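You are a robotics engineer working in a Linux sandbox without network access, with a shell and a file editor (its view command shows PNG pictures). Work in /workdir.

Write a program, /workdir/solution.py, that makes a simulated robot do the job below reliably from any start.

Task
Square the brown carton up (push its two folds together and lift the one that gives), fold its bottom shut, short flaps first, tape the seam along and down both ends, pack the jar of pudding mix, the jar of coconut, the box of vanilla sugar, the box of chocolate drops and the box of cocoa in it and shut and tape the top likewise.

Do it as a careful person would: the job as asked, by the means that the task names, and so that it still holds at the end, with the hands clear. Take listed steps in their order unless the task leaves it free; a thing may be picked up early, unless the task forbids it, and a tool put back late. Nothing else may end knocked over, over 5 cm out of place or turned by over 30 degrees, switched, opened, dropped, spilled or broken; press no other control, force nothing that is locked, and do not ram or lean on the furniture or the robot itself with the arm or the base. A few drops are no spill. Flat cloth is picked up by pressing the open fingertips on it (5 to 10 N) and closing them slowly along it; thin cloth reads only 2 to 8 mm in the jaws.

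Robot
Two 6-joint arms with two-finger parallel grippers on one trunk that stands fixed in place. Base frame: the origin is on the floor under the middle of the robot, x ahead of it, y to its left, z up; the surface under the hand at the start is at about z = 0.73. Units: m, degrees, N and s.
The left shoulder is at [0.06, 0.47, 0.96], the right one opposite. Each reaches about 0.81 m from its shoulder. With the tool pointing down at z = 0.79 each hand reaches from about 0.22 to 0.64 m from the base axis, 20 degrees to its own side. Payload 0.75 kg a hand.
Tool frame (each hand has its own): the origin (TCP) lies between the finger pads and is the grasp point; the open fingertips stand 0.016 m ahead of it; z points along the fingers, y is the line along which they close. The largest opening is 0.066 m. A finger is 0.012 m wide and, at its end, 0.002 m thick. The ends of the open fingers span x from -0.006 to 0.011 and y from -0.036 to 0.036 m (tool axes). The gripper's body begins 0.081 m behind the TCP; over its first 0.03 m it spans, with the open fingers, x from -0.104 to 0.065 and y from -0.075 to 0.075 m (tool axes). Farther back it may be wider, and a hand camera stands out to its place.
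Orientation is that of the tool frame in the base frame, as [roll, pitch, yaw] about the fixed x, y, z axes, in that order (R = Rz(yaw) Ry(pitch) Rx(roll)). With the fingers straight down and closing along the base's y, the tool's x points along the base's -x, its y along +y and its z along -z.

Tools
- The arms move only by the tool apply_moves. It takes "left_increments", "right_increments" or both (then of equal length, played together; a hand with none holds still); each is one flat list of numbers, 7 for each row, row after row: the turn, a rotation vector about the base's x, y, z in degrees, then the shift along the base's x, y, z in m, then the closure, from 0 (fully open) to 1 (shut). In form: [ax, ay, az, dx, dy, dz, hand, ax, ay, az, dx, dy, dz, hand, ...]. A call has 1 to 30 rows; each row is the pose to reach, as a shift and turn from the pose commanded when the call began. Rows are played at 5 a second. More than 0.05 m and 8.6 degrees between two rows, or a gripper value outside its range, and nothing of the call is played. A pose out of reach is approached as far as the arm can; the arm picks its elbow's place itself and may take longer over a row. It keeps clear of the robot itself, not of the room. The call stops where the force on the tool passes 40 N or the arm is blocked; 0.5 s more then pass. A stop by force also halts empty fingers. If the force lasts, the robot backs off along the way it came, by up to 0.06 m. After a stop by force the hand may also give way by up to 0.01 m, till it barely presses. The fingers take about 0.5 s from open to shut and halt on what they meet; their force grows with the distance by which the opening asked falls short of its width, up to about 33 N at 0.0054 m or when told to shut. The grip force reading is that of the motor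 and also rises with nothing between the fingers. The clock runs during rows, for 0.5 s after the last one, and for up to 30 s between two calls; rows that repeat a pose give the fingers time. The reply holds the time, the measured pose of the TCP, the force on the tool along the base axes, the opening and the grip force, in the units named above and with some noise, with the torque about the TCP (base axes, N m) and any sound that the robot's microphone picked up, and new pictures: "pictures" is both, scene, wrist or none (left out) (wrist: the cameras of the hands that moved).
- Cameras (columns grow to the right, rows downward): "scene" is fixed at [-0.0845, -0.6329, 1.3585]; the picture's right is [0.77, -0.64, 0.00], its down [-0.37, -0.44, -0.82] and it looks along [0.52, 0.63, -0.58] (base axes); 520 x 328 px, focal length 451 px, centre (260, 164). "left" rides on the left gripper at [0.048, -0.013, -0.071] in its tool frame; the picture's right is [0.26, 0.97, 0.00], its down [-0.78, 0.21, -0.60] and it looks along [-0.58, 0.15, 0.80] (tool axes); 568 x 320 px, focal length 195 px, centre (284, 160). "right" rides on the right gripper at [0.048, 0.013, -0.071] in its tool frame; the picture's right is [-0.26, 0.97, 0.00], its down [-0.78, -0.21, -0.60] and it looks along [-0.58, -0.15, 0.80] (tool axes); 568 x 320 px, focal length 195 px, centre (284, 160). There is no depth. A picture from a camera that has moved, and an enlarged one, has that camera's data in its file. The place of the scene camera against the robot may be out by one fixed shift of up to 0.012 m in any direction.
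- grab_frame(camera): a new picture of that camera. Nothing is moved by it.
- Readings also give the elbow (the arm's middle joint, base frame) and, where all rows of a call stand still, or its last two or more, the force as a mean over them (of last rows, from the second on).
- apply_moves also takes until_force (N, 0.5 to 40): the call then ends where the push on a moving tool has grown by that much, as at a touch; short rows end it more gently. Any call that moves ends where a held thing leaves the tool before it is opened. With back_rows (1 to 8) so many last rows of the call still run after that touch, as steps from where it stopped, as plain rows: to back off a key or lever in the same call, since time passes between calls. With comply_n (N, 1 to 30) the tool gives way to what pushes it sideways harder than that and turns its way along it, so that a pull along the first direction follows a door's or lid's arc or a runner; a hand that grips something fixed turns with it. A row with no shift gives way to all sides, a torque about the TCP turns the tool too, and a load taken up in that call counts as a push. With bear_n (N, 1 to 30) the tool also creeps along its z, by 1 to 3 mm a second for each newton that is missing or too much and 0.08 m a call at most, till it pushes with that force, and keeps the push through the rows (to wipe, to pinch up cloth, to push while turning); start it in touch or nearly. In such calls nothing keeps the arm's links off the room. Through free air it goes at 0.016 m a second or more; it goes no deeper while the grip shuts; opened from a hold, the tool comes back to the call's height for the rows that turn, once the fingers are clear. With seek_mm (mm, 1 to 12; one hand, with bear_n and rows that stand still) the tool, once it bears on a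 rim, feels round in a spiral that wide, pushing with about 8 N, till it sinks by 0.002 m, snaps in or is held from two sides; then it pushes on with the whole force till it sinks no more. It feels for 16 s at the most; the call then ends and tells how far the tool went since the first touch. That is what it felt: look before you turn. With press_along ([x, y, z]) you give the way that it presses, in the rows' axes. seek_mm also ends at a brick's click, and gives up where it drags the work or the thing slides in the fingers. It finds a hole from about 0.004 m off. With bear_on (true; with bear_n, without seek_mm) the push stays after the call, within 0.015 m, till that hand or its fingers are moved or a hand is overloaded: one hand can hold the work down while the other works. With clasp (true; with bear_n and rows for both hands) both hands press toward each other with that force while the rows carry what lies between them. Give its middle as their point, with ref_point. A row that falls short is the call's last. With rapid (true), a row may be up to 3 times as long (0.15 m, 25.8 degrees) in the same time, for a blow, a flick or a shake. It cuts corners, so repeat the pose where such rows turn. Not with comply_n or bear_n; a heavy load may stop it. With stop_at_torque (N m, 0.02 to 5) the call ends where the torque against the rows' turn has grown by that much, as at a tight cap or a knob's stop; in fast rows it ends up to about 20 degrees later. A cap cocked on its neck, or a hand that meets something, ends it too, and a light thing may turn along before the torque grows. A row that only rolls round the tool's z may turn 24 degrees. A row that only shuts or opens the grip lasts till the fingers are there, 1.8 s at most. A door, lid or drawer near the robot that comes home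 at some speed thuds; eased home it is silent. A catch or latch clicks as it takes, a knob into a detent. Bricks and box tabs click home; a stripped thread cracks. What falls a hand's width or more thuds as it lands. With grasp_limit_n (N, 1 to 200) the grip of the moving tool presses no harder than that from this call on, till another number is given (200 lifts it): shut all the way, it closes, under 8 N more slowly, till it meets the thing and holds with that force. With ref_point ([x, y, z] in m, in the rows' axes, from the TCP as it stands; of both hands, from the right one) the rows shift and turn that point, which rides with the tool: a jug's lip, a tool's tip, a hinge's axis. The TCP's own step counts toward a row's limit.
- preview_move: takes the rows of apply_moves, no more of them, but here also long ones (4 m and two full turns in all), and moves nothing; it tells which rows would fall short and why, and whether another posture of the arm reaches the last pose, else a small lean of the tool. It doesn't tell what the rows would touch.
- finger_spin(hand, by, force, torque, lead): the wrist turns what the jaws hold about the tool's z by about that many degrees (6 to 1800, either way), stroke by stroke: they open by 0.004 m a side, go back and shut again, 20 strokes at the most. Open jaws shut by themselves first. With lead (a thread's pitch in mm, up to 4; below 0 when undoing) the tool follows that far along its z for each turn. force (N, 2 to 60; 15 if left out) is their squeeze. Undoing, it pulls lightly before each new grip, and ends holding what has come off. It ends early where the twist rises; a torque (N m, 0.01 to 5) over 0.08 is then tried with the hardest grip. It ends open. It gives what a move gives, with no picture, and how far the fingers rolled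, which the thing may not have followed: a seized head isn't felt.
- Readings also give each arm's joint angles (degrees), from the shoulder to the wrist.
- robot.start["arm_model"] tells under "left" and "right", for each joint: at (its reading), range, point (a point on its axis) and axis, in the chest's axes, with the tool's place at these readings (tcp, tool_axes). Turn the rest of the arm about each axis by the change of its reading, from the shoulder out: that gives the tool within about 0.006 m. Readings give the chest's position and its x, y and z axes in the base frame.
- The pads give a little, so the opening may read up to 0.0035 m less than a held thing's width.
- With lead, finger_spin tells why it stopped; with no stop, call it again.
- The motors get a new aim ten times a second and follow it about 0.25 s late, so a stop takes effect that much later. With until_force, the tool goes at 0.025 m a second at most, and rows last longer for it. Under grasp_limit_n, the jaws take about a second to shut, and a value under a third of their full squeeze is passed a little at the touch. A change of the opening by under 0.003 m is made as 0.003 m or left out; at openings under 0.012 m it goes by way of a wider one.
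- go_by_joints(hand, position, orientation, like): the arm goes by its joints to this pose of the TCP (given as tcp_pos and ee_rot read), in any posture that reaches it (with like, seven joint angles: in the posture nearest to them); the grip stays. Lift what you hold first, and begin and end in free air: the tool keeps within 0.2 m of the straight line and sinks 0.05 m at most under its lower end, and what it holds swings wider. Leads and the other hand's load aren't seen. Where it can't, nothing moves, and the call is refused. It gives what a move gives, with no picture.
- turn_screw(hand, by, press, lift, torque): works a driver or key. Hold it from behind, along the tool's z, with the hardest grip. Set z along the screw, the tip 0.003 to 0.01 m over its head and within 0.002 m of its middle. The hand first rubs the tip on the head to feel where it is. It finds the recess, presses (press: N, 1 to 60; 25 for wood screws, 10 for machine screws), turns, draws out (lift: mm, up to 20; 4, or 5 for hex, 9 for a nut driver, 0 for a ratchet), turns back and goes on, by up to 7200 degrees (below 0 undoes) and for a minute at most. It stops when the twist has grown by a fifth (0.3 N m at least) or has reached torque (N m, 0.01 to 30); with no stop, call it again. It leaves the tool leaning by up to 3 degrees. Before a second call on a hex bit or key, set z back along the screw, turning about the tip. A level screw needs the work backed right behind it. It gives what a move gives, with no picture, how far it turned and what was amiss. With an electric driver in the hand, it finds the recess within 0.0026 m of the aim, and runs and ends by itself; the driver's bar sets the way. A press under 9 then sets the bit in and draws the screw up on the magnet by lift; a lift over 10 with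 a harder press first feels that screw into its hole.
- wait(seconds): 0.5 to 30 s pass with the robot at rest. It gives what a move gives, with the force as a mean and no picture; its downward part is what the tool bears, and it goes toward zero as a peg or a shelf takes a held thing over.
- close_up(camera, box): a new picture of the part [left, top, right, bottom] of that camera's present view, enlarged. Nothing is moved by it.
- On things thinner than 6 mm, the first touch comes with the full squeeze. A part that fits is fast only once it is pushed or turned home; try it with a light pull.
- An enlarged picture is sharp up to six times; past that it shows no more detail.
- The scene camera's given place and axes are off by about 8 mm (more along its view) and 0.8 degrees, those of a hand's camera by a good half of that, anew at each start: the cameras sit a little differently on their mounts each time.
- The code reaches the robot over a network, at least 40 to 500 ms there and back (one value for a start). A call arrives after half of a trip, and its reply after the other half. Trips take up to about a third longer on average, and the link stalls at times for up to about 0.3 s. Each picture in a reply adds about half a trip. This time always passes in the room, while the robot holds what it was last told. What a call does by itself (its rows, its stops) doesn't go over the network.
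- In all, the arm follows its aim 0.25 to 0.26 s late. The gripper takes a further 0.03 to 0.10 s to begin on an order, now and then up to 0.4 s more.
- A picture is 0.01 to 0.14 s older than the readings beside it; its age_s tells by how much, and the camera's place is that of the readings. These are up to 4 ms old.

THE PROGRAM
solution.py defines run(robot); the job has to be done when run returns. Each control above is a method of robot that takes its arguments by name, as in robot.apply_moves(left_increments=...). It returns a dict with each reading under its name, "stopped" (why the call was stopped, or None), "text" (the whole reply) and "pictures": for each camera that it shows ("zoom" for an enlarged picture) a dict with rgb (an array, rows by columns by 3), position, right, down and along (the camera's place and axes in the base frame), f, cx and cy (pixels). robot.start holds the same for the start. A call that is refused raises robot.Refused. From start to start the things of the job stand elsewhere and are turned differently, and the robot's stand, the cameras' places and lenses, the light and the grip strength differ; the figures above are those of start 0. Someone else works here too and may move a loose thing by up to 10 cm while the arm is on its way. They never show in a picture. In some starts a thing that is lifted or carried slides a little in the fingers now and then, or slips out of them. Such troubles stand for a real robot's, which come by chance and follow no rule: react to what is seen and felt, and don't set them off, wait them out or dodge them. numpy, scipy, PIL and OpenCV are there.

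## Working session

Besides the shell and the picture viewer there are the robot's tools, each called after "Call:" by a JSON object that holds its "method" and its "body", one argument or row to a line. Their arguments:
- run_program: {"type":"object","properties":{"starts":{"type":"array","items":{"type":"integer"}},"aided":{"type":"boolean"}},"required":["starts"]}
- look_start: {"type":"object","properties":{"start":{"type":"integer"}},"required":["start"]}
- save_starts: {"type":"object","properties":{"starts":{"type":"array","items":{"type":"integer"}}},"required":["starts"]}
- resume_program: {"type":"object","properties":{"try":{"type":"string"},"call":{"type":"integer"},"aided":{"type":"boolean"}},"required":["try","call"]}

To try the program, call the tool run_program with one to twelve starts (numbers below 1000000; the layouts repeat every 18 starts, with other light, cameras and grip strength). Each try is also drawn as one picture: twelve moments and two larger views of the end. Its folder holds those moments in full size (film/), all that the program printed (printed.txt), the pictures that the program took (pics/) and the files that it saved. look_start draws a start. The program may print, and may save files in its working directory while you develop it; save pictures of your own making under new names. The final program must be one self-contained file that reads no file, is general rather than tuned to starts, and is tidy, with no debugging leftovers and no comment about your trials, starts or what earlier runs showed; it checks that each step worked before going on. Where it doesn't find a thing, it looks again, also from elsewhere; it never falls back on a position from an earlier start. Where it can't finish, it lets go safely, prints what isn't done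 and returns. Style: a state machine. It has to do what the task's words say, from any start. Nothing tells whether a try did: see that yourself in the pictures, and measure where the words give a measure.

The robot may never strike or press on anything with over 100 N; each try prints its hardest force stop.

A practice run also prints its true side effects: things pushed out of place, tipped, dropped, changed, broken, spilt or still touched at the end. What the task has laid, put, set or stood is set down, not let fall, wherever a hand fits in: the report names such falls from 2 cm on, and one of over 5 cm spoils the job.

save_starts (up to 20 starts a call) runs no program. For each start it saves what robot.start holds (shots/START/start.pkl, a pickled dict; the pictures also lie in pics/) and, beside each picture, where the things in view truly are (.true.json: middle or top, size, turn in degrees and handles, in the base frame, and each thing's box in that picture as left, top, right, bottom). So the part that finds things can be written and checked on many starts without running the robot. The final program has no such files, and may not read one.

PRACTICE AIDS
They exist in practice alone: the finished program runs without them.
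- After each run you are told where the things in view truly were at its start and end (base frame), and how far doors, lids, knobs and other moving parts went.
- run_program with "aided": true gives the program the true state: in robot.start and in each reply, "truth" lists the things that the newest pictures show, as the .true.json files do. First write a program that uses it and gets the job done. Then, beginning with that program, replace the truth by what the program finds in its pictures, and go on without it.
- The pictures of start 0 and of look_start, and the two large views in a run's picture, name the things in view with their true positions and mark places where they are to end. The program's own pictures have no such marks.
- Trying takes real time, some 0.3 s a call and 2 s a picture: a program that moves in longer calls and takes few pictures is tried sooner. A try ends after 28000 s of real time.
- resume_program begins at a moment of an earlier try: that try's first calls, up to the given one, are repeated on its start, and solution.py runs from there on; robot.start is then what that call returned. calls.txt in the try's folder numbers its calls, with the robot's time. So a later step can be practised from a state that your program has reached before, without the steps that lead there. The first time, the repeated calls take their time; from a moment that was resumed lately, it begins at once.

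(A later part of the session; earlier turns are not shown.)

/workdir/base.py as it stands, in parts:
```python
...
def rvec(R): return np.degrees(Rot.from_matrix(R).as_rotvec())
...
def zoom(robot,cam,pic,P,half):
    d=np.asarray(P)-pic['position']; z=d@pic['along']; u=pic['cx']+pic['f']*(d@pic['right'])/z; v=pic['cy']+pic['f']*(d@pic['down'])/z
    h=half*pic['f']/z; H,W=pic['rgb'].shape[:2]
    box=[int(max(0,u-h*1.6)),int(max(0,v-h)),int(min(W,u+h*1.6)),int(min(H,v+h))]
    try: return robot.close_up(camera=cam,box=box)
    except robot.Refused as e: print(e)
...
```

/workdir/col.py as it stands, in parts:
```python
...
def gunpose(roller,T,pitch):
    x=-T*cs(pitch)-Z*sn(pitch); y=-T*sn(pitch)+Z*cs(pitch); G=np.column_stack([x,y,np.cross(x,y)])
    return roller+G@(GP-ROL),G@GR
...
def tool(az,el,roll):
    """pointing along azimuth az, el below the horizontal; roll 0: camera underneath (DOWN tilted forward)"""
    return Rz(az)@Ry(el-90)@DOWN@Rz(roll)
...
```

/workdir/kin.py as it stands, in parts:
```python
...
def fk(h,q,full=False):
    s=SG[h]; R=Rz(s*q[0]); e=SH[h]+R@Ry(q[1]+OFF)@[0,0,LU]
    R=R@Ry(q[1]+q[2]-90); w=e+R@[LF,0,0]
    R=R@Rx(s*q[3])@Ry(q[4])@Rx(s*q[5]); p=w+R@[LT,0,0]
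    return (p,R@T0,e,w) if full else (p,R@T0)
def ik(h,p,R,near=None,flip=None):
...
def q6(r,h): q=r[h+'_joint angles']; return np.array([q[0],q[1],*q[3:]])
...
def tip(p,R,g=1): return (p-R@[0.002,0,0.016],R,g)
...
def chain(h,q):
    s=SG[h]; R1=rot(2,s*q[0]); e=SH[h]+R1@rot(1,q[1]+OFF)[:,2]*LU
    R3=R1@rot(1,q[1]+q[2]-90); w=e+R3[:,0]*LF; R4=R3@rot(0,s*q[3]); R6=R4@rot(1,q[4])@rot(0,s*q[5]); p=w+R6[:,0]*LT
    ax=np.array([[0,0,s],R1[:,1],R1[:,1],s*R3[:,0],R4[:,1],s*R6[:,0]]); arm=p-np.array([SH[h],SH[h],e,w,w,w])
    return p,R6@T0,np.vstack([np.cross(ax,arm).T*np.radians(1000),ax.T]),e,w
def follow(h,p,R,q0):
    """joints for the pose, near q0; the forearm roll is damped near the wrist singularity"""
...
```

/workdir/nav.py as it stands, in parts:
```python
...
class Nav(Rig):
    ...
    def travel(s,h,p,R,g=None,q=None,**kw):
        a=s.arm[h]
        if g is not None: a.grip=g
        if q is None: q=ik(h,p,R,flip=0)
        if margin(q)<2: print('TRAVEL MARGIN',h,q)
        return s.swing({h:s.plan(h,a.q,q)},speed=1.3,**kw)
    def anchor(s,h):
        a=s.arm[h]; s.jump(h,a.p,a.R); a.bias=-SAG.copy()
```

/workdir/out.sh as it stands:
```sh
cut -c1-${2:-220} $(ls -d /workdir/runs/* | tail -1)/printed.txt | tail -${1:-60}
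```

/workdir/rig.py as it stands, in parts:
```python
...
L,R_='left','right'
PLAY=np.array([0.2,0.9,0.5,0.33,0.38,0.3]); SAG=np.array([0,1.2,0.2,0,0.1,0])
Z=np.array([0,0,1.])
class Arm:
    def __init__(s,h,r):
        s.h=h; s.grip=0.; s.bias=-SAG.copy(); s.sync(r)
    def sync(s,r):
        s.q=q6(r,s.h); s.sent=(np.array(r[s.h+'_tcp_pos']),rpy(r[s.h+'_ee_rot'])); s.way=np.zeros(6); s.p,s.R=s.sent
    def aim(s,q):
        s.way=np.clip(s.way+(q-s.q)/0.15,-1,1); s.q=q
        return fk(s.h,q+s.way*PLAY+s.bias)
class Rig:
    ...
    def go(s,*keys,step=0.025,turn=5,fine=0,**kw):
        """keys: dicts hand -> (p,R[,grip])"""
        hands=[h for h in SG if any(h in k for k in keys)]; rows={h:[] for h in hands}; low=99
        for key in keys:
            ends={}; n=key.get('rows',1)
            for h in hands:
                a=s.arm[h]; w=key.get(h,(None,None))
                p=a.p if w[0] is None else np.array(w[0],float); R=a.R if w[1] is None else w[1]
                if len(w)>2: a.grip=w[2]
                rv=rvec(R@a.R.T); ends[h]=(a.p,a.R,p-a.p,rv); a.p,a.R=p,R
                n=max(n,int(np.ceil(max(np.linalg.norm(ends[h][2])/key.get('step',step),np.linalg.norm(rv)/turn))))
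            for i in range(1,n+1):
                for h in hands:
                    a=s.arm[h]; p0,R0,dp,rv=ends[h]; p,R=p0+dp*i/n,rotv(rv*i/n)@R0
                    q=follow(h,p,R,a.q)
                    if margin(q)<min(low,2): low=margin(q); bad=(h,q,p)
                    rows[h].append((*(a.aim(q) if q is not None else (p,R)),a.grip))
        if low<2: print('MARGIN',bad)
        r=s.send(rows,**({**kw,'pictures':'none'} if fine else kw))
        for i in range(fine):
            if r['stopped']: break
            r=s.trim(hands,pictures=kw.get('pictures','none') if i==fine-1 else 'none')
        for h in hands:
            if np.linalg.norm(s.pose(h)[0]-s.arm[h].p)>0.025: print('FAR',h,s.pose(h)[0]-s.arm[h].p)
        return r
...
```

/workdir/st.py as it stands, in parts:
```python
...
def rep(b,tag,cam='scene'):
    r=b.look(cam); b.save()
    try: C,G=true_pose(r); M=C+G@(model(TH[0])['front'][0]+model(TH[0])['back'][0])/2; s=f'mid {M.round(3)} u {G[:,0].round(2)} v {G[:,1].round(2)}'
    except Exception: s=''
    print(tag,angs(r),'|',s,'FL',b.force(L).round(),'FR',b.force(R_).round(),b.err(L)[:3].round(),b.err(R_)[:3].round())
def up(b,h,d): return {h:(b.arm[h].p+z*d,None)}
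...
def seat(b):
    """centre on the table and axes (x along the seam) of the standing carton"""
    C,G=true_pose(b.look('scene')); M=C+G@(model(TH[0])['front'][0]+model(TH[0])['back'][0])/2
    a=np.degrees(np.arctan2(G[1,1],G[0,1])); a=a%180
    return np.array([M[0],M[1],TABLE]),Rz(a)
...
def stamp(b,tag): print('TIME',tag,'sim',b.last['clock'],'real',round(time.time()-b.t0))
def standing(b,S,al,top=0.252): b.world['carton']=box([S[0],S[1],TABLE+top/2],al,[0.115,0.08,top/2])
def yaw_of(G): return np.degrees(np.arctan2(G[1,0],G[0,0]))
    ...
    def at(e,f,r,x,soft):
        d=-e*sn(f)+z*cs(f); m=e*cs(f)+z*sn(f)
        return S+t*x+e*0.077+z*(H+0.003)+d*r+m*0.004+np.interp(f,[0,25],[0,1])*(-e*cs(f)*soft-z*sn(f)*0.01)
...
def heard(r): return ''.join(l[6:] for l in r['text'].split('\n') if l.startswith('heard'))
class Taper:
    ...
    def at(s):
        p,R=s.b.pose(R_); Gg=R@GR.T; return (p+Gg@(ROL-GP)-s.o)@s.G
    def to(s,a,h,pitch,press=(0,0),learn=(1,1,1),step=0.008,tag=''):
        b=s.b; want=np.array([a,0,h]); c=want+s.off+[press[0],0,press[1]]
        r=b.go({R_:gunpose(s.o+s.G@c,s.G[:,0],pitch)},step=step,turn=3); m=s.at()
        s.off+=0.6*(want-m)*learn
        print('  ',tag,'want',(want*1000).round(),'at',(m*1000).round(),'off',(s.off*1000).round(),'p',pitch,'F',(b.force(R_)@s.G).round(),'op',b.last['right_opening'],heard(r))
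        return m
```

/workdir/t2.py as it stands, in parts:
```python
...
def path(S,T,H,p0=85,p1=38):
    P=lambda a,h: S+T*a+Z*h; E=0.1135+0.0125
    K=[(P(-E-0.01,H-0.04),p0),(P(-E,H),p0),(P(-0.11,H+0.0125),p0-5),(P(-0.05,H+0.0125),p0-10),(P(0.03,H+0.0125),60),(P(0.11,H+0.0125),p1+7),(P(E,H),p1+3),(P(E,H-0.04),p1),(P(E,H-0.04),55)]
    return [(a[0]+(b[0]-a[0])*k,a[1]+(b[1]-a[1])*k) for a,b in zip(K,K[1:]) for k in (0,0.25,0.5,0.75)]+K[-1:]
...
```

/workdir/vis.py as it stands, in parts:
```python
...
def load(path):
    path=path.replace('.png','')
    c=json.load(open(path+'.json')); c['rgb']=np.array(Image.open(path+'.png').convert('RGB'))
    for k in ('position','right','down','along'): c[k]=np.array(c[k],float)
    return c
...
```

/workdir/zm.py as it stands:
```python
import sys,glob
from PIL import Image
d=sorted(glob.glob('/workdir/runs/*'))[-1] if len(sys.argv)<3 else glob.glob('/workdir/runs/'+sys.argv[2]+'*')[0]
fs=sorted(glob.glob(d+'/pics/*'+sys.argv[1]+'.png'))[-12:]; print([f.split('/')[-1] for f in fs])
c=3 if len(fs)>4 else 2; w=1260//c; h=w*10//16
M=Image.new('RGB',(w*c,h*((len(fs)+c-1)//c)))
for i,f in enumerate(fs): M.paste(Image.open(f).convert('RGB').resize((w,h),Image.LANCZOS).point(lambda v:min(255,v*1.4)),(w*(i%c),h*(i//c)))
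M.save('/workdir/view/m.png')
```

View /workdir/view/m.png

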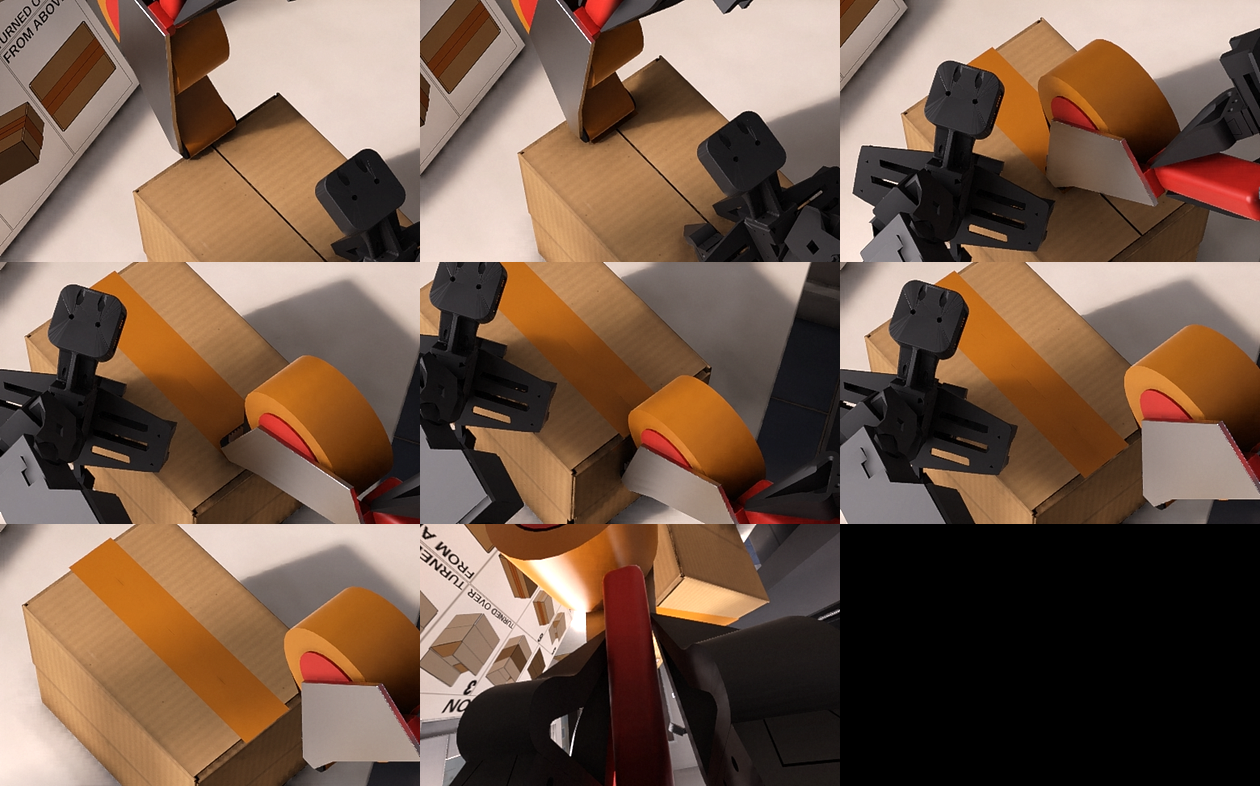

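```bash
cd /workdir; python - <<'E'
import pickle,numpy as np,sys,glob
sys.path.insert(0,'/workdir')
from st import *
lg=pickle.load(open(glob.glob('runs/063*/log.pkl')[0],'rb'))
G=Rz(149.3); o=np.array([0.427,-0.129,0.908])
for h,(p,R),q,F,Tq in lg:
    if h!=R_: continue
    qc=ik(h,p,R,q); pm,Rm,J,e,w=chain(h,q); J=J.copy(); J[:3]/=np.radians(1000)
    tau=J.T@np.r_[F,Tq]; Gg=Rm@GR.T; ro=pm+Gg@(ROL-GP); com=pm+Gg@(np.array([0.03,0,0])-GP)
    Jr=lambda P: J[:3]+np.cross(J[3:].T,P-pm).T
    print(((ro-o)@G*1000).round()[[0,2]],'dq',(q-qc).round(1),'tau',tau.round(1),'Tq',(np.array(Tq)@G).round(2),'aT',(G[:,0]@Jr(ro))[3:].round(2),'aZ',Jr(ro)[2,3:].round(2),q[3:5].round())
E
```

```text
[-140.  -55.] dq [-0.3  3.6  0.7  0.   1.1  0.2] tau [-0.3  6.8  4.  -0.2  0.8  0.1] Tq [ 0.18 -0.42  0.11] aT [0.29 0.21 0.12] aZ [ 0.03 -0.1  -0.  ] [13. 52.]
[-138.  -50.] dq [-0.3  3.4  0.2  0.1  0.5 -0. ] tau [-1.6  1.9 -3.9  0.1 -3.3  0.1] Tq [ 0.28 -0.46  0.11] aT [0.29 0.21 0.12] aZ [ 0.03 -0.11 -0.  ] [13. 52.]
[-128.  -53.] dq [-0.3  3.4  0.2  0.   0.7  0.3] tau [-1.6  2.9 -3.1 -0.  -3.   0.1] Tq [ 0.23 -0.4   0.09] aT [0.29 0.21 0.12] aZ [ 0.02 -0.1  -0.  ] [12. 51.]
[-128.  -51.] dq [-0.7  3.5  0.1 -0.5  0.5 -0.9] tau [-2.9  2.2 -4.1 -0.7 -3.7 -0.2] Tq [ 0.22 -0.04  0.21] aT [0.29 0.2  0.12] aZ [ 0.02 -0.11 -0.01] [11. 50.]
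[-124.  -51.] dq [-0.8  3.4  0.2 -0.9  0.2 -1.5] tau [-3.2  2.4 -3.9 -1.  -3.6 -0.3] Tq [0.25 0.18 0.22] aT [0.29 0.19 0.12] aZ [ 0.01 -0.11 -0.01] [10. 50.]
[-123.  -35.] dq [-0.7  1.8  1.  -0.9 -0.  -1.4] tau [-1.9  5.5  5.6 -1.2  1.8 -0.3] Tq [-0.4   0.57  0.07] aT [0.3  0.19 0.12] aZ [ 0.01 -0.11 -0.01] [ 9. 53.]
[-123.  -20.] dq [-0.6  1.1  1.  -1.  -0.1 -1.4] tau [-1.6  4.6  6.6 -1.2  3.  -0.3] Tq [-0.4   0.58  0.11] aT [0.31 0.19 0.12] aZ [ 0.01 -0.11 -0.01] [ 9. 55.]
[-123.   -6.] dq [-0.6  0.9  1.1 -0.9 -0.1 -1.4] tau [-1.7  4.3  6.4 -1.2  3.  -0.4] Tq [-0.44  0.56  0.15] aT [0.31 0.18 0.12] aZ [ 0.01 -0.11 -0.01] [ 9. 58.]
[-123.   -0.] dq [-0.6  0.9  1.  -0.9 -0.  -1.2] tau [-1.3  3.6  6.2 -1.   3.2 -0.2] Tq [-0.4   0.54  0.01] aT [0.31 0.18 0.12] aZ [ 0.01 -0.11 -0.01] [ 9. 59.]
[-120.    5.] dq [-0.5  0.9  0.9 -0.8  0.1 -0.5] tau [-0.3  3.3  5.9 -0.7  3.2 -0.2] Tq [-0.27  0.51 -0.08] aT [0.31 0.18 0.12] aZ [ 0.01 -0.11 -0.01] [ 9. 60.]
[-117.    8.] dq [-0.3  1.3  1.2 -0.5 -0.1 -0.2] tau [-0.6  4.   4.8 -0.7  2.1 -0.1] Tq [-0.18  0.34 -0.05] aT [0.31 0.18 0.12] aZ [ 0.02 -0.11 -0.01] [ 9. 60.]
[-113.   12.] dq [-0.1  2.1  0.8 -0.3  0.4  0.2] tau [-0.   5.   5.6 -0.3  2.4  0. ] Tq [-0.38  0.11 -0.02] aT [0.32 0.18 0.12] aZ [ 0.02 -0.11 -0.  ] [ 9. 62.]
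[-112.   12.] dq [-1.   3.  -0.6 -0.5  0.7 -1.7] tau [-2.7  0.3 -5.  -1.  -4.1 -0.3] Tq [0.27 0.29 0.1 ] aT [0.32 0.17 0.12] aZ [ 0.01 -0.12 -0.01] [ 8. 60.]
[-106.   11.] dq [-1.   2.5 -0.7 -0.7  0.7 -2. ] tau [-3.4 -1.  -5.8 -1.3 -4.3 -0.4] Tq [0.23 0.46 0.14] aT [0.32 0.17 0.12] aZ [ 0.01 -0.12 -0.01] [ 7. 58.]
[-98.   9.] dq [-1.1  2.5 -0.4 -0.9  0.5 -2.3] tau [-3.4 -0.5 -5.9 -1.5 -4.5 -0.5] Tq [0.21 0.63 0.11] aT [0.32 0.16 0.12] aZ [ 0.   -0.12 -0.01] [ 6. 57.]
[-98.   9.] dq [-1.5  2.6 -0.9 -1.5  0.4 -3.5] tau [-4.1 -0.5 -6.1 -2.1 -4.7 -0.7] Tq [0.12 1.06 0.13] aT [0.32 0.15 0.12] aZ [-0.01 -0.12 -0.01] [ 4. 56.]
[-72.  14.] dq [-0.5  2.  -0.8 -0.6  0.6 -0.9] tau [-0.5 -2.4 -6.1 -0.3 -3.7 -0.2] Tq [0.23 0.28 0.02] aT [0.33 0.14 0.12] aZ [ 0.   -0.12 -0.01] [ 5. 56.]
[-41.  14.] dq [-0.4  2.  -0.1  0.1  0.2 -0.8] tau [-0.2 -1.2 -5.5 -0.4 -3.3 -0.1] Tq [0.29 0.01 0.08] aT [0.33 0.08 0.12] aZ [-0.05 -0.13 -0.02] [-6. 51.]
[-10.  13.] dq [-0.1  2.1 -0.3  0.2  0.4 -0.4] tau [ 0.5  0.3 -4.3 -0.5 -3.4 -0.1] Tq [-0.49  0.09  0.24] aT [ 0.32 -0.03  0.11] aZ [-0.12 -0.11 -0.03] [-24.  50.]
[14. 12.] dq [-0.2  0.3 -0.6  0.3  0.4 -1.1] tau [-0.8 -1.9 -1.4 -0.8 -0.3 -0.2] Tq [-0.25  0.15  0.32] aT [ 0.29 -0.13  0.11] aZ [-0.19 -0.05 -0.05] [-42.  53.]
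[36. 11.] dq [-0.2  0.2 -0.2 -0.   0.  -1.4] tau [-1.1 -2.  -0.8 -0.9  0.5 -0.3] Tq [-0.05  0.31  0.26] aT [ 0.24 -0.17  0.1 ] aZ [-0.23  0.   -0.07] [-54.  58.]
[59. 10.] dq [-0.3  0.1  0.6  0.3 -0.3 -1.6] tau [-1.9 -0.4  3.   0.4  2.1 -0.3] Tq [-0.14  0.21  0.39] aT [ 0.2  -0.19  0.09] aZ [-0.26  0.05 -0.08] [-61.  64.]
[79.  9.] dq [-0.2 -0.1  0.9  0.1 -0.1 -2. ] tau [-3.  -1.2  2.8  0.2  2.8 -0.4] Tq [0.09 0.42 0.23] aT [ 0.15 -0.2   0.08] aZ [-0.28  0.1  -0.09] [-67.  70.]
[100.   8.] dq [-0.1 -0.1  0.9 -0.   0.1 -1.7] tau [-2.7 -0.7  3.   0.4  2.7 -0.4] Tq [0.1  0.44 0.26] aT [ 0.13 -0.19  0.08] aZ [-0.28  0.11 -0.09] [-69.  75.]
[104.   7.] dq [-0.   0.1  0.9 -0.5  0.2 -1.4] tau [-3.  -1.4  2.5  0.1  2.8 -0.4] Tq [0.04 0.46 0.29] aT [ 0.13 -0.19  0.08] aZ [-0.28  0.11 -0.09] [-69.  75.]
[109.   7.] dq [-0.2 -0.2  0.9 -0.5 -0.1 -1.5] tau [-3.5 -0.9  3.   0.   3.  -0.5] Tq [-0.09  0.64  0.35] aT [ 0.13 -0.2   0.08] aZ [-0.28  0.11 -0.09] [-68.  75.]
[115.   6.] dq [-0.1 -0.   0.7 -0.4 -0.1 -1.4] tau [-3.1 -1.   2.9  0.1  2.9 -0.4] Tq [-0.1   0.57  0.34] aT [ 0.13 -0.19  0.08] aZ [-0.28  0.11 -0.09] [-68.  76.]
[119.   6.] dq [-0.2  0.   0.8 -0.5 -0.1 -1.3] tau [-2.9 -1.2  2.7  0.1  2.8 -0.4] Tq [-0.07  0.51  0.33] aT [ 0.13 -0.19  0.08] aZ [-0.28  0.11 -0.09] [-68.  76.]
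[132.  -7.] dq [-0.   0.5  0.9  0.7 -0.5  0.7] tau [-2.6  1.1  3.7  1.6  1.9  0.2] Tq [-0.2  -0.35  0.42] aT [ 0.13 -0.2   0.08] aZ [-0.27  0.11 -0.09] [-66.  77.]
[132. -15.] dq [ 0.4  0.6 -0.1  1.5  0.2  0.2] tau [ 0.8 -0.8 -0.7  0.2  0.   0.2] Tq [ 0.17 -0.24 -0.35] aT [ 0.13 -0.2   0.08] aZ [-0.27  0.11 -0.09] [-66.  76.]
[125. -29.] dq [ 0.7  0.6 -0.   1.6  0.2  0.6] tau [ 1.6 -0.7 -1.3  0.3 -0.6  0.3] Tq [ 0.13 -0.43 -0.37] aT [ 0.13 -0.21  0.08] aZ [-0.27  0.12 -0.09] [-67.  74.]
[120. -42.] dq [ 0.7  0.4  0.1  1.7 -0.3  1. ] tau [ 2.6 -0.5 -1.2  0.7 -0.8  0.5] Tq [ 0.14 -0.64 -0.39] aT [ 0.12 -0.21  0.08] aZ [-0.26  0.13 -0.09] [-68.  72.]
[117. -54.] dq [ 0.9  0.6 -0.3  1.6 -0.1  1.1] tau [ 2.4 -0.9 -1.5  0.5 -0.8  0.5] Tq [ 0.13 -0.67 -0.39] aT [ 0.11 -0.22  0.08] aZ [-0.26  0.14 -0.09] [-69.  71.]
[116. -58.] dq [0.5 2.8 0.6 0.7 0.1 1.1] tau [ 3.5  3.7 -2.3  0.  -3.7  0.2] Tq [-0.04 -0.09 -0.27] aT [ 0.16 -0.22  0.09] aZ [-0.24  0.11 -0.08] [-63.  67.]
[122. -57.] dq [ 0.9  2.7  0.2  0.8 -0.   1.4] tau [ 4.6  2.5 -2.7  0.4 -3.5  0.3] Tq [ 0.03 -0.2  -0.26] aT [ 0.21 -0.23  0.1 ] aZ [-0.22  0.05 -0.06] [-57.  60.]
[173. -46.] dq [-0.3  0.7  0.9  0.9 -0.2  0.5] tau [-2.4  1.7  4.8  1.4  2.5  0.2] Tq [-0.28 -0.33  0.29] aT [ 0.22 -0.22  0.1 ] aZ [-0.22  0.05 -0.06] [-53.  67.]
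[173. 101.] dq [ 0.2  0.7  1.2  0.3 -0.2  1.2] tau [-2.5  2.8  5.5  1.4  4.   0.2] Tq [-0.37 -0.18  0.17] aT [ 0.27 -0.13  0.1 ] aZ [-0.22 -0.04 -0.06] [-48.  85.]
```

```bash
cd /workdir
python - <<'E'
s=open('/workdir/rig.py').read()
s=s.replace("Z=np.array([0,0,1.])\n","Z=np.array([0,0,1.]); SOFT=np.array([0.25,0.2,0.2,0.75,0.5,5.5])\n")
s=s.replace("class Arm:\n","class Arm:\n    push=np.zeros(3); point=np.zeros(3)\n")
s=s.replace("        return fk(s.h,q+s.way*PLAY+s.bias)","""        _,R,J,_,_=chain(s.h,q); torque=s.push@J[:3]/np.radians(1000)+np.cross(R@s.point,s.push)@J[3:]
        return fk(s.h,q+s.way*PLAY+s.bias+SOFT*torque)""")
s=s.replace("rv=rvec(R@a.R.T); ends[h]=(a.p,a.R,p-a.p,rv); a.p,a.R=p,R","rv=rvec(R@a.R.T); ends[h]=(a.p,a.R,p-a.p,rv); a.p,a.R=p,R; pushes[h]=(a.push,np.array(w[3] if len(w)>3 else np.zeros(3),float))")
s=s.replace("ends={}; n=key","ends={}; pushes={}; n=key")
s=s.replace("q=follow(h,p,R,a.q)\n","q=follow(h,p,R,a.q); f0,f1=pushes[h]; a.push=f0+(f1-f0)*i/n\n")
open('/workdir/rig.py','w').write(s)
s=open('/workdir/st.py').read()
i=s.index('    def to(s,a,h,pitch')
s=s[:i]+'''    def to(s,a,h,pitch,press=(0,0),learn=(1,1,1),step=0.008,tag='',rows=1):
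        b=s.b; want=np.array([a,0,h]); b.arm[R_].point=GR.T@(ROL-GP); q0=b.arm[R_].q
        r=b.go({R_:(*gunpose(s.o+s.G@(want+s.off),s.G[:,0],pitch),1,s.G@[press[0],0,press[1]]),'rows':rows},step=step,turn=3); m=s.at()
        s.off+=0.6*(want-m)*learn; q=q6(r,R_)
        print('  ',tag,'want',(want*1000).round(),'at',(m*1000).round(),'off',(s.off*1000).round(),'p',pitch,'Tq',round(np.array(r['right_torque'])@s.G[:,1],2),'dq',(q-ik(R_,*b.arm[R_].sent,q)).round(1)[3:],'op',b.last['right_opening'],heard(r))
        return m
'''
open('/workdir/st.py','w').write(s)
E
cat > solution.py <<'E'
import sys,time; sys.path.insert(0,'/workdir')
from st import *
def run(robot):
    b=Nav(robot); stamp(b,0); b.gun=True; b.arm[R_].grip=1
    S,G=seat(b); al=yaw_of(G); standing(b,S,al,0.18); T,n,_=G.T; H=0.178; E=0.126
    b.anchor(R_); t=Taper(b,S,al,H,-0.007); t.off=np.array([-0.002,-0.005,0.013])
    def see(tag,P):
        rep(b,tag); zoom(robot,'scene',b.pics['scene'],P,0.11)
    b.go({L:(b.arm[L].p-T*0.04+z*0.004,None)},{L:(b.arm[L].p-T*0.04-z*0.006,None)},step=0.008)
    t.to(-0.14,-0.052,78); m=t.to(-0.135,-0.052,78)
    for i in range(8):
        m0=m; m=t.to(m[0],-0.05,78,(2.5,0),(0,1,1),tag='seek')
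        if m[0]-m0[0]<0.001 and i: break
    a0=m[0]; F=6.5; m=t.to(a0+0.006,-0.05,78,(F,0),(0,1,1),tag='press',rows=3)
    while m[2]<0.025:
        m=t.to(a0+0.008,m[2]+(0.01 if m[2]<-0.012 else 0.004),78,(F,0),(0,1,1),tag='wall')
        if m[2]<-0.002: a1=m[0]
        elif m[0]>a1+0.01: break
    see('up',S+z*H-T*0.1)
    m=t.to(m[0]+0.01,m[2]+0.003,78,(3,-2),(0,1,0),tag='edge')
    pit=lambda a: round(np.interp(a,[-0.07,0.09],[78,32]))
    def top(end):
        nonlocal m
        while m[0]<end: a=m[0]+0.02; m=t.to(a,m[2],pit(a),(1.5,-F),(0.5,1,0),tag='top')
    top(-0.075); see('mid',S+z*H-T*0.05)
    b.go(up(b,L,0.04),{L:(b.arm[L].p+z*0.05+T*0.07-n*0.06,None)},step=0.012)
    RL=tool(al+120,45,0); P=lambda h: tip(S-n*0.052-T*0.02+z*(H+h),RL)
    top(0.03)
    b.travel(L,*P(0.04)); b.go({L:P(0.01)},{L:P(-0.018)},step=0.008); see('rehold',S+z*H)
    top(0.085); h0=m[2]
    while m[2]>h0-0.005 and m[0]<0.16: m=t.to(m[0]+0.008,h0,32,(0,-F),(0.3,1,0),tag='far')
    t.off[0]=0; a0=m[0]-0.006
    m=t.to(a0,m[2],32,(-4,-2),(0,1,0),tag='round',rows=2)
    while m[2]>h0-0.06: m=t.to(max(m[0],a0-0.02),m[2]-0.01,32,(-F,0),(0,1,1),tag='down')
    see('down',S+z*H+T*0.1)
    for p in (40,48,56,64): m=t.to(m[0],m[2],p,(-3,0),(0,1,1),tag='cut')
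    t.to(0.15,-0.05,50,step=0.015); t.to(0.17,-0.05,50,step=0.015); t.to(0.17,0.1,50,step=0.02); b.go(up(b,L,0.04))
    pickle.dump(b.log,open('log.pkl','wb'))
    b.travel(L,[0.35,0.2,1.05],DOWN); see('clear',S+z*H+T*0.05)
    b.travel(R_,*aim(R_,S-T*0.11+z*(H-0.03)+n*0.1,al-30,35,0.3)); rep(b,'view',R_)
E
```

```text
(no output)
```

Call:
{"method": "resume_program", "body": {
  "try": "runs/058_start15",
  "call": 186,
  "aided": true
}}

```text
start 15: the program crashed; ended at 501 s after 65 calls; force stops 0; side effects: tape gun is still touched; picture: runs/064_start15/film.png
truly, at the start (base frame, m): jar of pudding mix middle [0.342, 0.039, 0.763], turned -177.0 degrees; brown carton inside top [0.366, -0.17, 0.808], turned -85.0 degrees; jar of coconut middle [0.458, 0.146, 0.763], turned 45.0 degrees; box of vanilla sugar middle [0.339, 0.197, 0.748], turned 158.0 degrees; box of chocolate drops middle [0.631, 0.171, 0.749], turned 46.0 degrees; box of cocoa middle [0.504, 0.269, 0.761], turned -164.0 degrees; brown carton left wall middle [0.407, -0.131, 0.738], turned to 2.0 degrees (shut 90.0, open 0.0); brown carton left bottom flap middle [0.322, -0.139, 0.738], turned to 0.0 degrees (shut 90.0, open 0.0); brown carton front bottom flap middle [0.322, -0.174, 0.732], turned to 0.0 degrees (shut 90.0, open 0.0); brown carton left top flap middle [0.491, -0.123, 0.738], turned to 0.0 degrees (shut 90.0, open 0.0); brown carton front top flap middle [0.499, -0.158, 0.732], turned to 0.0 degrees (shut 90.0, open 0.0); brown carton back wall middle [0.423, -0.315, 0.741], turned to 178.0 degrees (shut 90.0, open 0.0); brown carton back bottom flap middle [0.335, -0.323, 0.741], turned to 0.0 degrees (shut 90.0, open 0.0); brown carton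 back top flap middle [0.512, -0.307, 0.741], turned to 0.0 degrees (shut 90.0, open 0.0); carton leaflet middle [0.797, -0.151, 0.863], turned -103.0 degrees
truly, at the end (base frame, m): brown carton middle [0.386, -0.191, 0.856], turned -30.0 degrees; jar of pudding mix middle [0.342, 0.056, 0.763], turned -175.0 degrees; brown carton inside top [0.425, -0.124, 0.901], turned -30.0 degrees; jar of coconut middle [0.46, 0.172, 0.763], turned 51.0 degrees; box of vanilla sugar middle [0.339, 0.197, 0.748], turned 158.0 degrees; box of chocolate drops middle [0.631, 0.171, 0.749], turned 46.0 degrees; box of cocoa middle [0.504, 0.269, 0.761], turned -164.0 degrees; red tape gun middle [0.236, -0.01, 1.141], turned -37.0 degrees; brown carton left bottom flap middle [0.361, -0.087, 0.904], turned to 89.4 degrees (shut 90.0, open 0.0); brown carton left wall middle [0.328, -0.068, 0.856], turned to 89.8 degrees (shut 90.0, open 0.0); brown carton back bottom flap middle [0.444, -0.091, 0.91], turned to 86.3 degrees (shut 90.0, open 0.0); brown carton back wall middle [0.464, -0.058, 0.856], turned to 90.2 degrees (shut 90.0, open 0.0); brown carton front bottom flap middle [0.405, -0.158, 0.91], turned to 86.1 degrees (shut 90.0, open 0.0); brown carton left top flap middle [0.328, -0.068, 0.772], turned to -0.0 degrees (shut 90.0, open 0.0); brown carton back top flap middle [0.463, -0.059, 0.768], turned to 0.8 degrees (shut 90.0, open 0.0); brown carton right bottom flap middle [0.489, -0.161, 0.904], turned to 89.5 degrees (shut 90.0, open 0.0)
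truly, parts that move: brown carton left wall turns from 90 (shut) to 0 (open) degrees: 2 at the start, 2 to 89.8 on the way, 89.8 at the end; brown carton left bottom flap turns from 90 (shut) to 0 (open) degrees: 0 at the start, 0 to 90 on the way, 89.4 at the end; brown carton front bottom flap turns from 90 (shut) to 0 (open) degrees: 0 at the start, 0 to 90.3 on the way, 86.1 at the end; brown carton left top flap turns from 90 (shut) to 0 (open) degrees: 0 at the start, 0 to 0 on the way, -0 at the end; brown carton front top flap turns from 90 (shut) to 0 (open) degrees: 0 at the start, 0 to 0 on the way, 0 at the end; brown carton back wall turns from 90 (shut) to 0 (open) degrees: 178 at the start, 90.2 to 178 on the way, 90.2 at the end; brown carton back bottom flap turns from 90 (shut) to 0 (open) degrees: 0 at the start, 0 to 90.3 on the way, 86.3 at the end; brown carton back top flap turns from 90 (shut) to 0 (open) degrees: 0 at the start, -2.9 to 0.9 on the way, 0.8 at the end
 want [134.   0. -20.] at [125.  18. -56.] off [  0.   4. -14.] p 32 Tq -0.1 dq [ 0.8 -0.3  0.5] op 0.0227 
down bB=86.2 bT=-1.1 fB=86.1 lB=89.4 rB=89.5 w=89.8 | mid [ 0.427 -0.134  0.856] u [ 0.  0. -1.] v [-0.86  0.52 -0.  ] FL [ 1.  1. 17.] FR [-0.  2.  1.] [ 1. -4. 19.] [ 4. -2. -6.]
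   cut want [125.   0. -56.] at [121.  12. -82.] off [ 0. -3.  2.] p 40 Tq 0.03 dq [0.9 0.1 0.7] op 0.0227 
   cut want [121.   0. -82.] at [132.   2. -90.] off [ 0. -4.  6.] p 48 Tq -0.2 dq [ 0.7 -0.4  1.6] op 0.0227  snap
   cut want [132.   0. -90.] at [143.  -4. -87.] off [ 0. -2.  5.] p 56 Tq -0.1 dq [ 0.1 -0.4  1.8] op 0.0227 
   cut want [143.   0. -87.] at [154.  -3. -82.] off [0. 0. 2.] p 64 Tq -0.17 dq [-0.  -0.3  2. ] op 0.0227 
    want [150.   0. -50.] at [155.   5. -55.] off [-3. -3.  5.] p 50 Tq -0.55 dq [ 1.1 -0.6  0.6] op 0.0227 
    want [170.   0. -50.] at [171.   2. -53.] off [-3. -4.  7.] p 50 Tq -0.32 dq [ 0.6 -0.1  0.9] op 0.0227 
    want [170.   0. 100.] at [174.  -0. 100.] off [-6. -4.  7.] p 50 Tq -0.2 dq [0.6 0.5 0.7] op 0.0227 
clear bB=86.3 bT=0.8 fB=86.1 lB=89.4 rB=89.5 w=89.8 | mid [ 0.425 -0.124  0.856] u [-0. -0. -1.] v [-0.86  0.5   0.  ] FL [ 11. -11.   3.] FR [  1. -14. -11.] [ -3.   3. -15.] [-5.  2. -5.]
TRAVEL MARGIN right None
Traceback (most recent call last):
  File "solution.py", line 40, in run
    b.travel(R_,*aim(R_,S-T*0.11+z*(H-0.03)+n*0.1,al-30,35,0.3)); rep(b,'view',R_)
    ~~~~~~~~^^^^^^^^^^^^^^^^^^^^^^^^^^^^^^^^^^^^^^^^^^^^^^^^^^^^
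  File "/workdir/nav.py", line 46, in travel
    return s.swing({h:s.plan(h,a.q,q)},speed=1.3,**kw)
                      ~~~~~~^^^^^^^^^
  File "/workdir/nav.py", line 22, in plan
    r0,r1=s.room(h,q0,other),s.room(h,q1,other); p0,p1=fk(h,q0)[0],fk(h,q1)[0]
                             ~~~~~~^^^^^^^^^^^^
  File "/workdir/nav.py", line 18, in room
    A=s.body(h,q)
  File "/workdir/nav.py", line 15, in body
    A=arm(h,q,0.066*(1-s.arm[h].grip))[:-6]
      ~~~^^^^^^^^^^^^^^^^^^^^^^^^^^^^^
  File "/workdir/col.py", line 18, in arm
    p,R,e,w=fk(h,q,True); t=np.linspace(0,1,8)[:,None]
            ~~^^^^^^^^^^
  File "/workdir/kin.py", line 8, in fk
    s=SG[h]; R=Rz(s*q[0]); e=SH[h]+R@Ry(q[1]+OFF)@[0,0,LU]
                    ~^^^
TypeError: 'NoneType' object is not subscriptable
```

```bash
cd /workdir; sh out.sh 100 150; python zm.py '[zr][oi][og][mh]*'
```

```text
TIME 0 sim 404.4 real 0
    want [-140.    0.  -52.] at [-139.    2.  -55.] off [-3. -6. 15.] p 78 Tq -0.46 dq [ 0.4  0.9 -0.1] op 0.022 
    want [-135.    0.  -52.] at [-137.   -3.  -50.] off [-2. -4. 14.] p 78 Tq -0.41 dq [ 0.2  0.2 -0. ] op 0.022 
   seek want [-137.    0.  -50.] at [-130.    0.  -52.] off [-2. -5. 15.] p 78 Tq 0.23 dq [-0.4  0.3  0.1] op 0.022 
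   seek want [-130.    0.  -50.] at [-127.    3.  -52.] off [-2. -7. 16.] p 78 Tq -0.0 dq [-0.5  0.9 -0.9] op 0.022 
   seek want [-127.    0.  -50.] at [-126.    2.  -50.] off [-2. -8. 16.] p 78 Tq 0.39 dq [-1.1  0.3 -0.8] op 0.022 
   press want [-120.    0.  -50.] at [-115.   -2.  -51.] off [-2. -6. 17.] p 78 Tq 0.87 dq [-1.3  0.2 -2.4] op 0.0224 
   wall want [-118.    0.  -41.] at [-108.   -0.  -43.] off [-2. -6. 18.] p 78 Tq 0.77 dq [-1.  -0.2 -2.1] op 0.0224  rip
   wall want [-118.    0.  -33.] at [-107.   -0.  -33.] off [-2. -6. 18.] p 78 Tq 0.74 dq [-1.  -0.1 -2.2] op 0.0224  rip
   wall want [-118.    0.  -23.] at [-107.   -1.  -23.] off [-2. -5. 18.] p 78 Tq 0.72 dq [-1.  -0.4 -2.2] op 0.0224 
   wall want [-118.    0.  -13.] at [-107.   -1.  -14.] off [-2. -5. 19.] p 78 Tq 0.77 dq [-0.9 -0.7 -2.3] op 0.0224  rip
   wall want [-118.    0.   -4.] at [-106.   -2.   -3.] off [-2. -3. 18.] p 78 Tq 0.86 dq [-0.7 -0.6 -2.3] op 0.0227 
   wall want [-118.    0.    1.] at [-103.   -1.    7.] off [-2. -3. 15.] p 78 Tq 0.46 dq [-0.9  0.4 -0.8] op 0.0227 
   wall want [-118.    0.   11.] at [-100.   -1.   10.] off [-2. -2. 15.] p 78 Tq 0.36 dq [-0.6 -0.1 -0.3] op 0.0227 
   wall want [-118.    0.   14.] at [-99.  -1.  15.] off [-2. -1. 14.] p 78 Tq 0.31 dq [-0.6  0.1 -0.2] op 0.0224 
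   wall want [-118.    0.   19.] at [-96.  -1.  17.] off [-2. -1. 16.] p 78 Tq 0.16 dq [-0.3 -0.3  0.1] op 0.022 
up bB=90.3 fB=90.0 lB=90.0 rB=90.0 w=89.7 | mid [ 0.422 -0.127  0.856] u [ 0.  0. -1.] v [-0.85  0.53 -0.  ] FL [-1.  2. 13.] FR [ -6.  -3. -13.] [2. 
   edge want [-86.   0.  20.] at [-73.   3.  17.] off [-2. -2. 16.] p 78 Tq -0.4 dq [0.  0.5 0.2] op 0.022 
mid bB=90.3 fB=90.0 lB=90.0 rB=90.0 w=89.7 | mid [ 0.422 -0.127  0.856] u [ 0.  0. -1.] v [-0.85  0.53 -0.  ] FL [ 0.  0. 13.] FR [20. 12.  4.] [ 2. -
   top want [-53.   0.  17.] at [-48.   1.  22.] off [-3. -3. 16.] p 73 Tq -0.09 dq [ 0.3  0.1 -0.5] op 0.022  snap, rip
   top want [-28.   0.  22.] at [-22.   1.  22.] off [-5. -4. 16.] p 66 Tq -0.03 dq [ 0.4  0.2 -0.6] op 0.022  rip
   top want [-2.  0. 22.] at [ 4.  3. 23.] off [-7. -5. 16.] p 58 Tq 0.06 dq [ 0.2 -0.2 -0.4] op 0.022  rip
   top want [24.  0. 23.] at [29. -0. 23.] off [-8. -5. 16.] p 51 Tq 0.08 dq [ 0.3 -0.1 -0.7] op 0.022  rip
   top want [49.  0. 23.] at [50. -0. 23.] off [-8. -5. 16.] p 44 Tq 0.19 dq [-0.  -0.1 -1.2] op 0.022  rip
TIGHT left -0.009 0.014
rehold bB=86.0 bT=-2.4 fB=86.1 lB=89.5 rB=89.5 w=89.7 | mid [ 0.422 -0.132  0.856] u [-0.  0. -1.] v [-0.84  0.54  0.  ] FL [10. -8. 22.] FR [ 0. -6. 
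   top want [70.  0. 23.] at [71. -2. 23.] off [-9. -4. 16.] p 38 Tq 0.11 dq [ 0.4 -0.4 -1.3] op 0.022  rip
   top want [91.  0. 23.] at [91. -1. 22.] off [-9. -3. 16.] p 32 Tq 0.17 dq [ 0.2 -0.2 -1.1] op 0.022  rip
   far want [99.  0. 22.] at [98.  2. 22.] off [-9. -5. 16.] p 32 Tq 0.37 dq [ 0.  -0.1 -0.7] op 0.022  rip
   far want [106.   0.  22.] at [104.   2.  22.] off [-8. -6. 16.] p 32 Tq 0.38 dq [-0.  -0.1 -0.9] op 0.022 
   far want [112.   0.  22.] at [110.   1.  22.] off [-8. -6. 16.] p 32 Tq 0.41 dq [-0.  -0.1 -0.7] op 0.022 
   far want [118.   0.  22.] at [123.   1.  12.] off [-9. -7. 16.] p 32 Tq -0.32 dq [ 1.  -0.3  0.4] op 0.0217 
   round want [117.   0.  12.] at [119.  -1.  15.] off [ 0. -6. 16.] p 32 Tq -0.96 dq [ 1.7 -0.5  1.6] op 0.022 
   down want [119.   0.   5.] at [118.  -2.  17.] off [ 0. -5.  9.] p 32 Tq -0.69 dq [ 1.6 -0.2  1.9] op 0.022 
   down want [118.   0.   7.] at [118.  -3.  16.] off [ 0. -3.  3.] p 32 Tq -0.43 dq [1.3 0.2 0.7] op 0.022 
   down want [118.   0.   6.] at [118.  -5.  16.] off [ 0. -0. -3.] p 32 Tq 0.0 dq [0.3 0.1 0.1] op 0.022 
   down want [118.   0.   6.] at [121.  -6.  13.] off [ 0.  3. -7.] p 32 Tq 0.15 dq [-0.3 -0.3 -0.4] op 0.022 
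   down want [121.   0.   3.] at [122.  -5.  11.] off [  0.   6. -12.] p 32 Tq 0.49 dq [-0.8 -0.3 -1.2] op 0.0217 
   down want [122.   0.   1.] at [124.  -4.   9.] off [  0.   9. -17.] p 32 Tq 0.8 dq [-1.5 -0.4 -1.8] op 0.022 
   down want [124.   0.  -1.] at [126.  -3.   6.] off [  0.  10. -21.] p 32 Tq 0.91 dq [-1.8 -0.4 -2.2] op 0.022 
   down want [126.   0.  -4.] at [129.  -1.   0.] off [  0.  11. -24.] p 32 Tq 0.89 dq [-1.7 -0.5 -1.9] op 0.0227 
   down want [129.   0. -10.] at [132.  -1.  -5.] off [  0.  11. -27.] p 32 Tq 0.9 dq [-1.7 -0.4 -2.3] op 0.0231 
   down want [132.   0. -15.] at [133.  -3.  -8.] off [  0.  13. -31.] p 32 Tq 1.4 dq [-2.4 -0.3 -3.5] op 0.0234 
FAR right [-0.0088  0.0098  0.0237]
   down want [133.   0. -18.] at [134.  -4. -10.] off [  0.  15. -36.] p 32 Tq 1.71 dq [-2.8 -0.3 -4.4] op 0.0238 
   down want [134.   0. -20.] at [125.  18. -56.] off [  0.   4. -14.] p 32 Tq -0.1 dq [ 0.8 -0.3  0.5] op 0.0227 
down bB=86.2 bT=-1.1 fB=86.1 lB=89.4 rB=89.5 w=89.8 | mid [ 0.427 -0.134  0.856] u [ 0.  0. -1.] v [-0.86  0.52 -0.  ] FL [ 1.  1. 17.] FR [-0.  2.  1
   cut want [125.   0. -56.] at [121.  12. -82.] off [ 0. -3.  2.] p 40 Tq 0.03 dq [0.9 0.1 0.7] op 0.0227 
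   cut want [121.   0. -82.] at [132.   2. -90.] off [ 0. -4.  6.] p 48 Tq -0.2 dq [ 0.7 -0.4  1.6] op 0.0227  snap
   cut want [132.   0. -90.] at [143.  -4. -87.] off [ 0. -2.  5.] p 56 Tq -0.1 dq [ 0.1 -0.4  1.8] op 0.0227 
   cut want [143.   0. -87.] at [154.  -3. -82.] off [0. 0. 2.] p 64 Tq -0.17 dq [-0.  -0.3  2. ] op 0.0227 
    want [150.   0. -50.] at [155.   5. -55.] off [-3. -3.  5.] p 50 Tq -0.55 dq [ 1.1 -0.6  0.6] op 0.0227 
    want [170.   0. -50.] at [171.   2. -53.] off [-3. -4.  7.] p 50 Tq -0.32 dq [ 0.6 -0.1  0.9] op 0.0227 
    want [170.   0. 100.] at [174.  -0. 100.] off [-6. -4.  7.] p 50 Tq -0.2 dq [0.6 0.5 0.7] op 0.0227 
clear bB=86.3 bT=0.8 fB=86.1 lB=89.4 rB=89.5 w=89.8 | mid [ 0.425 -0.124  0.856] u [-0. -0. -1.] v [-0.86  0.5   0.  ] FL [ 11. -11.   3.] FR [  1. -1
TRAVEL MARGIN right None
Traceback (most recent call last):
  File "solution.py", line 40, in run
    b.travel(R_,*aim(R_,S-T*0.11+z*(H-0.03)+n*0.1,al-30,35,0.3)); rep(b,'view',R_)
    ~~~~~~~~^^^^^^^^^^^^^^^^^^^^^^^^^^^^^^^^^^^^^^^^^^^^^^^^^^^^
  File "/workdir/nav.py", line 46, in travel
    return s.swing({h:s.plan(h,a.q,q)},speed=1.3,**kw)
                      ~~~~~~^^^^^^^^^
  File "/workdir/nav.py", line 22, in plan
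    r0,r1=s.room(h,q0,other),s.room(h,q1,other); p0,p1=fk(h,q0)[0],fk(h,q1)[0]
                             ~~~~~~^^^^^^^^^^^^
  File "/workdir/nav.py", line 18, in room
    A=s.body(h,q)
  File "/workdir/nav.py", line 15, in body
    A=arm(h,q,0.066*(1-s.arm[h].grip))[:-6]
      ~~~^^^^^^^^^^^^^^^^^^^^^^^^^^^^^
  File "/workdir/col.py", line 18, in arm
    p,R,e,w=fk(h,q,True); t=np.linspace(0,1,8)[:,None]
            ~~^^^^^^^^^^
  File "/workdir/kin.py", line 8, in fk
    s=SG[h]; R=Rz(s*q[0]); e=SH[h]+R@Ry(q[1]+OFF)@[0,0,LU]
                    ~^^^
TypeError: 'NoneType' object is not subscriptable
['252_zoom.png', '255_zoom.png', '266_zoom.png', '288_zoom.png', '299_zoom.png']
```

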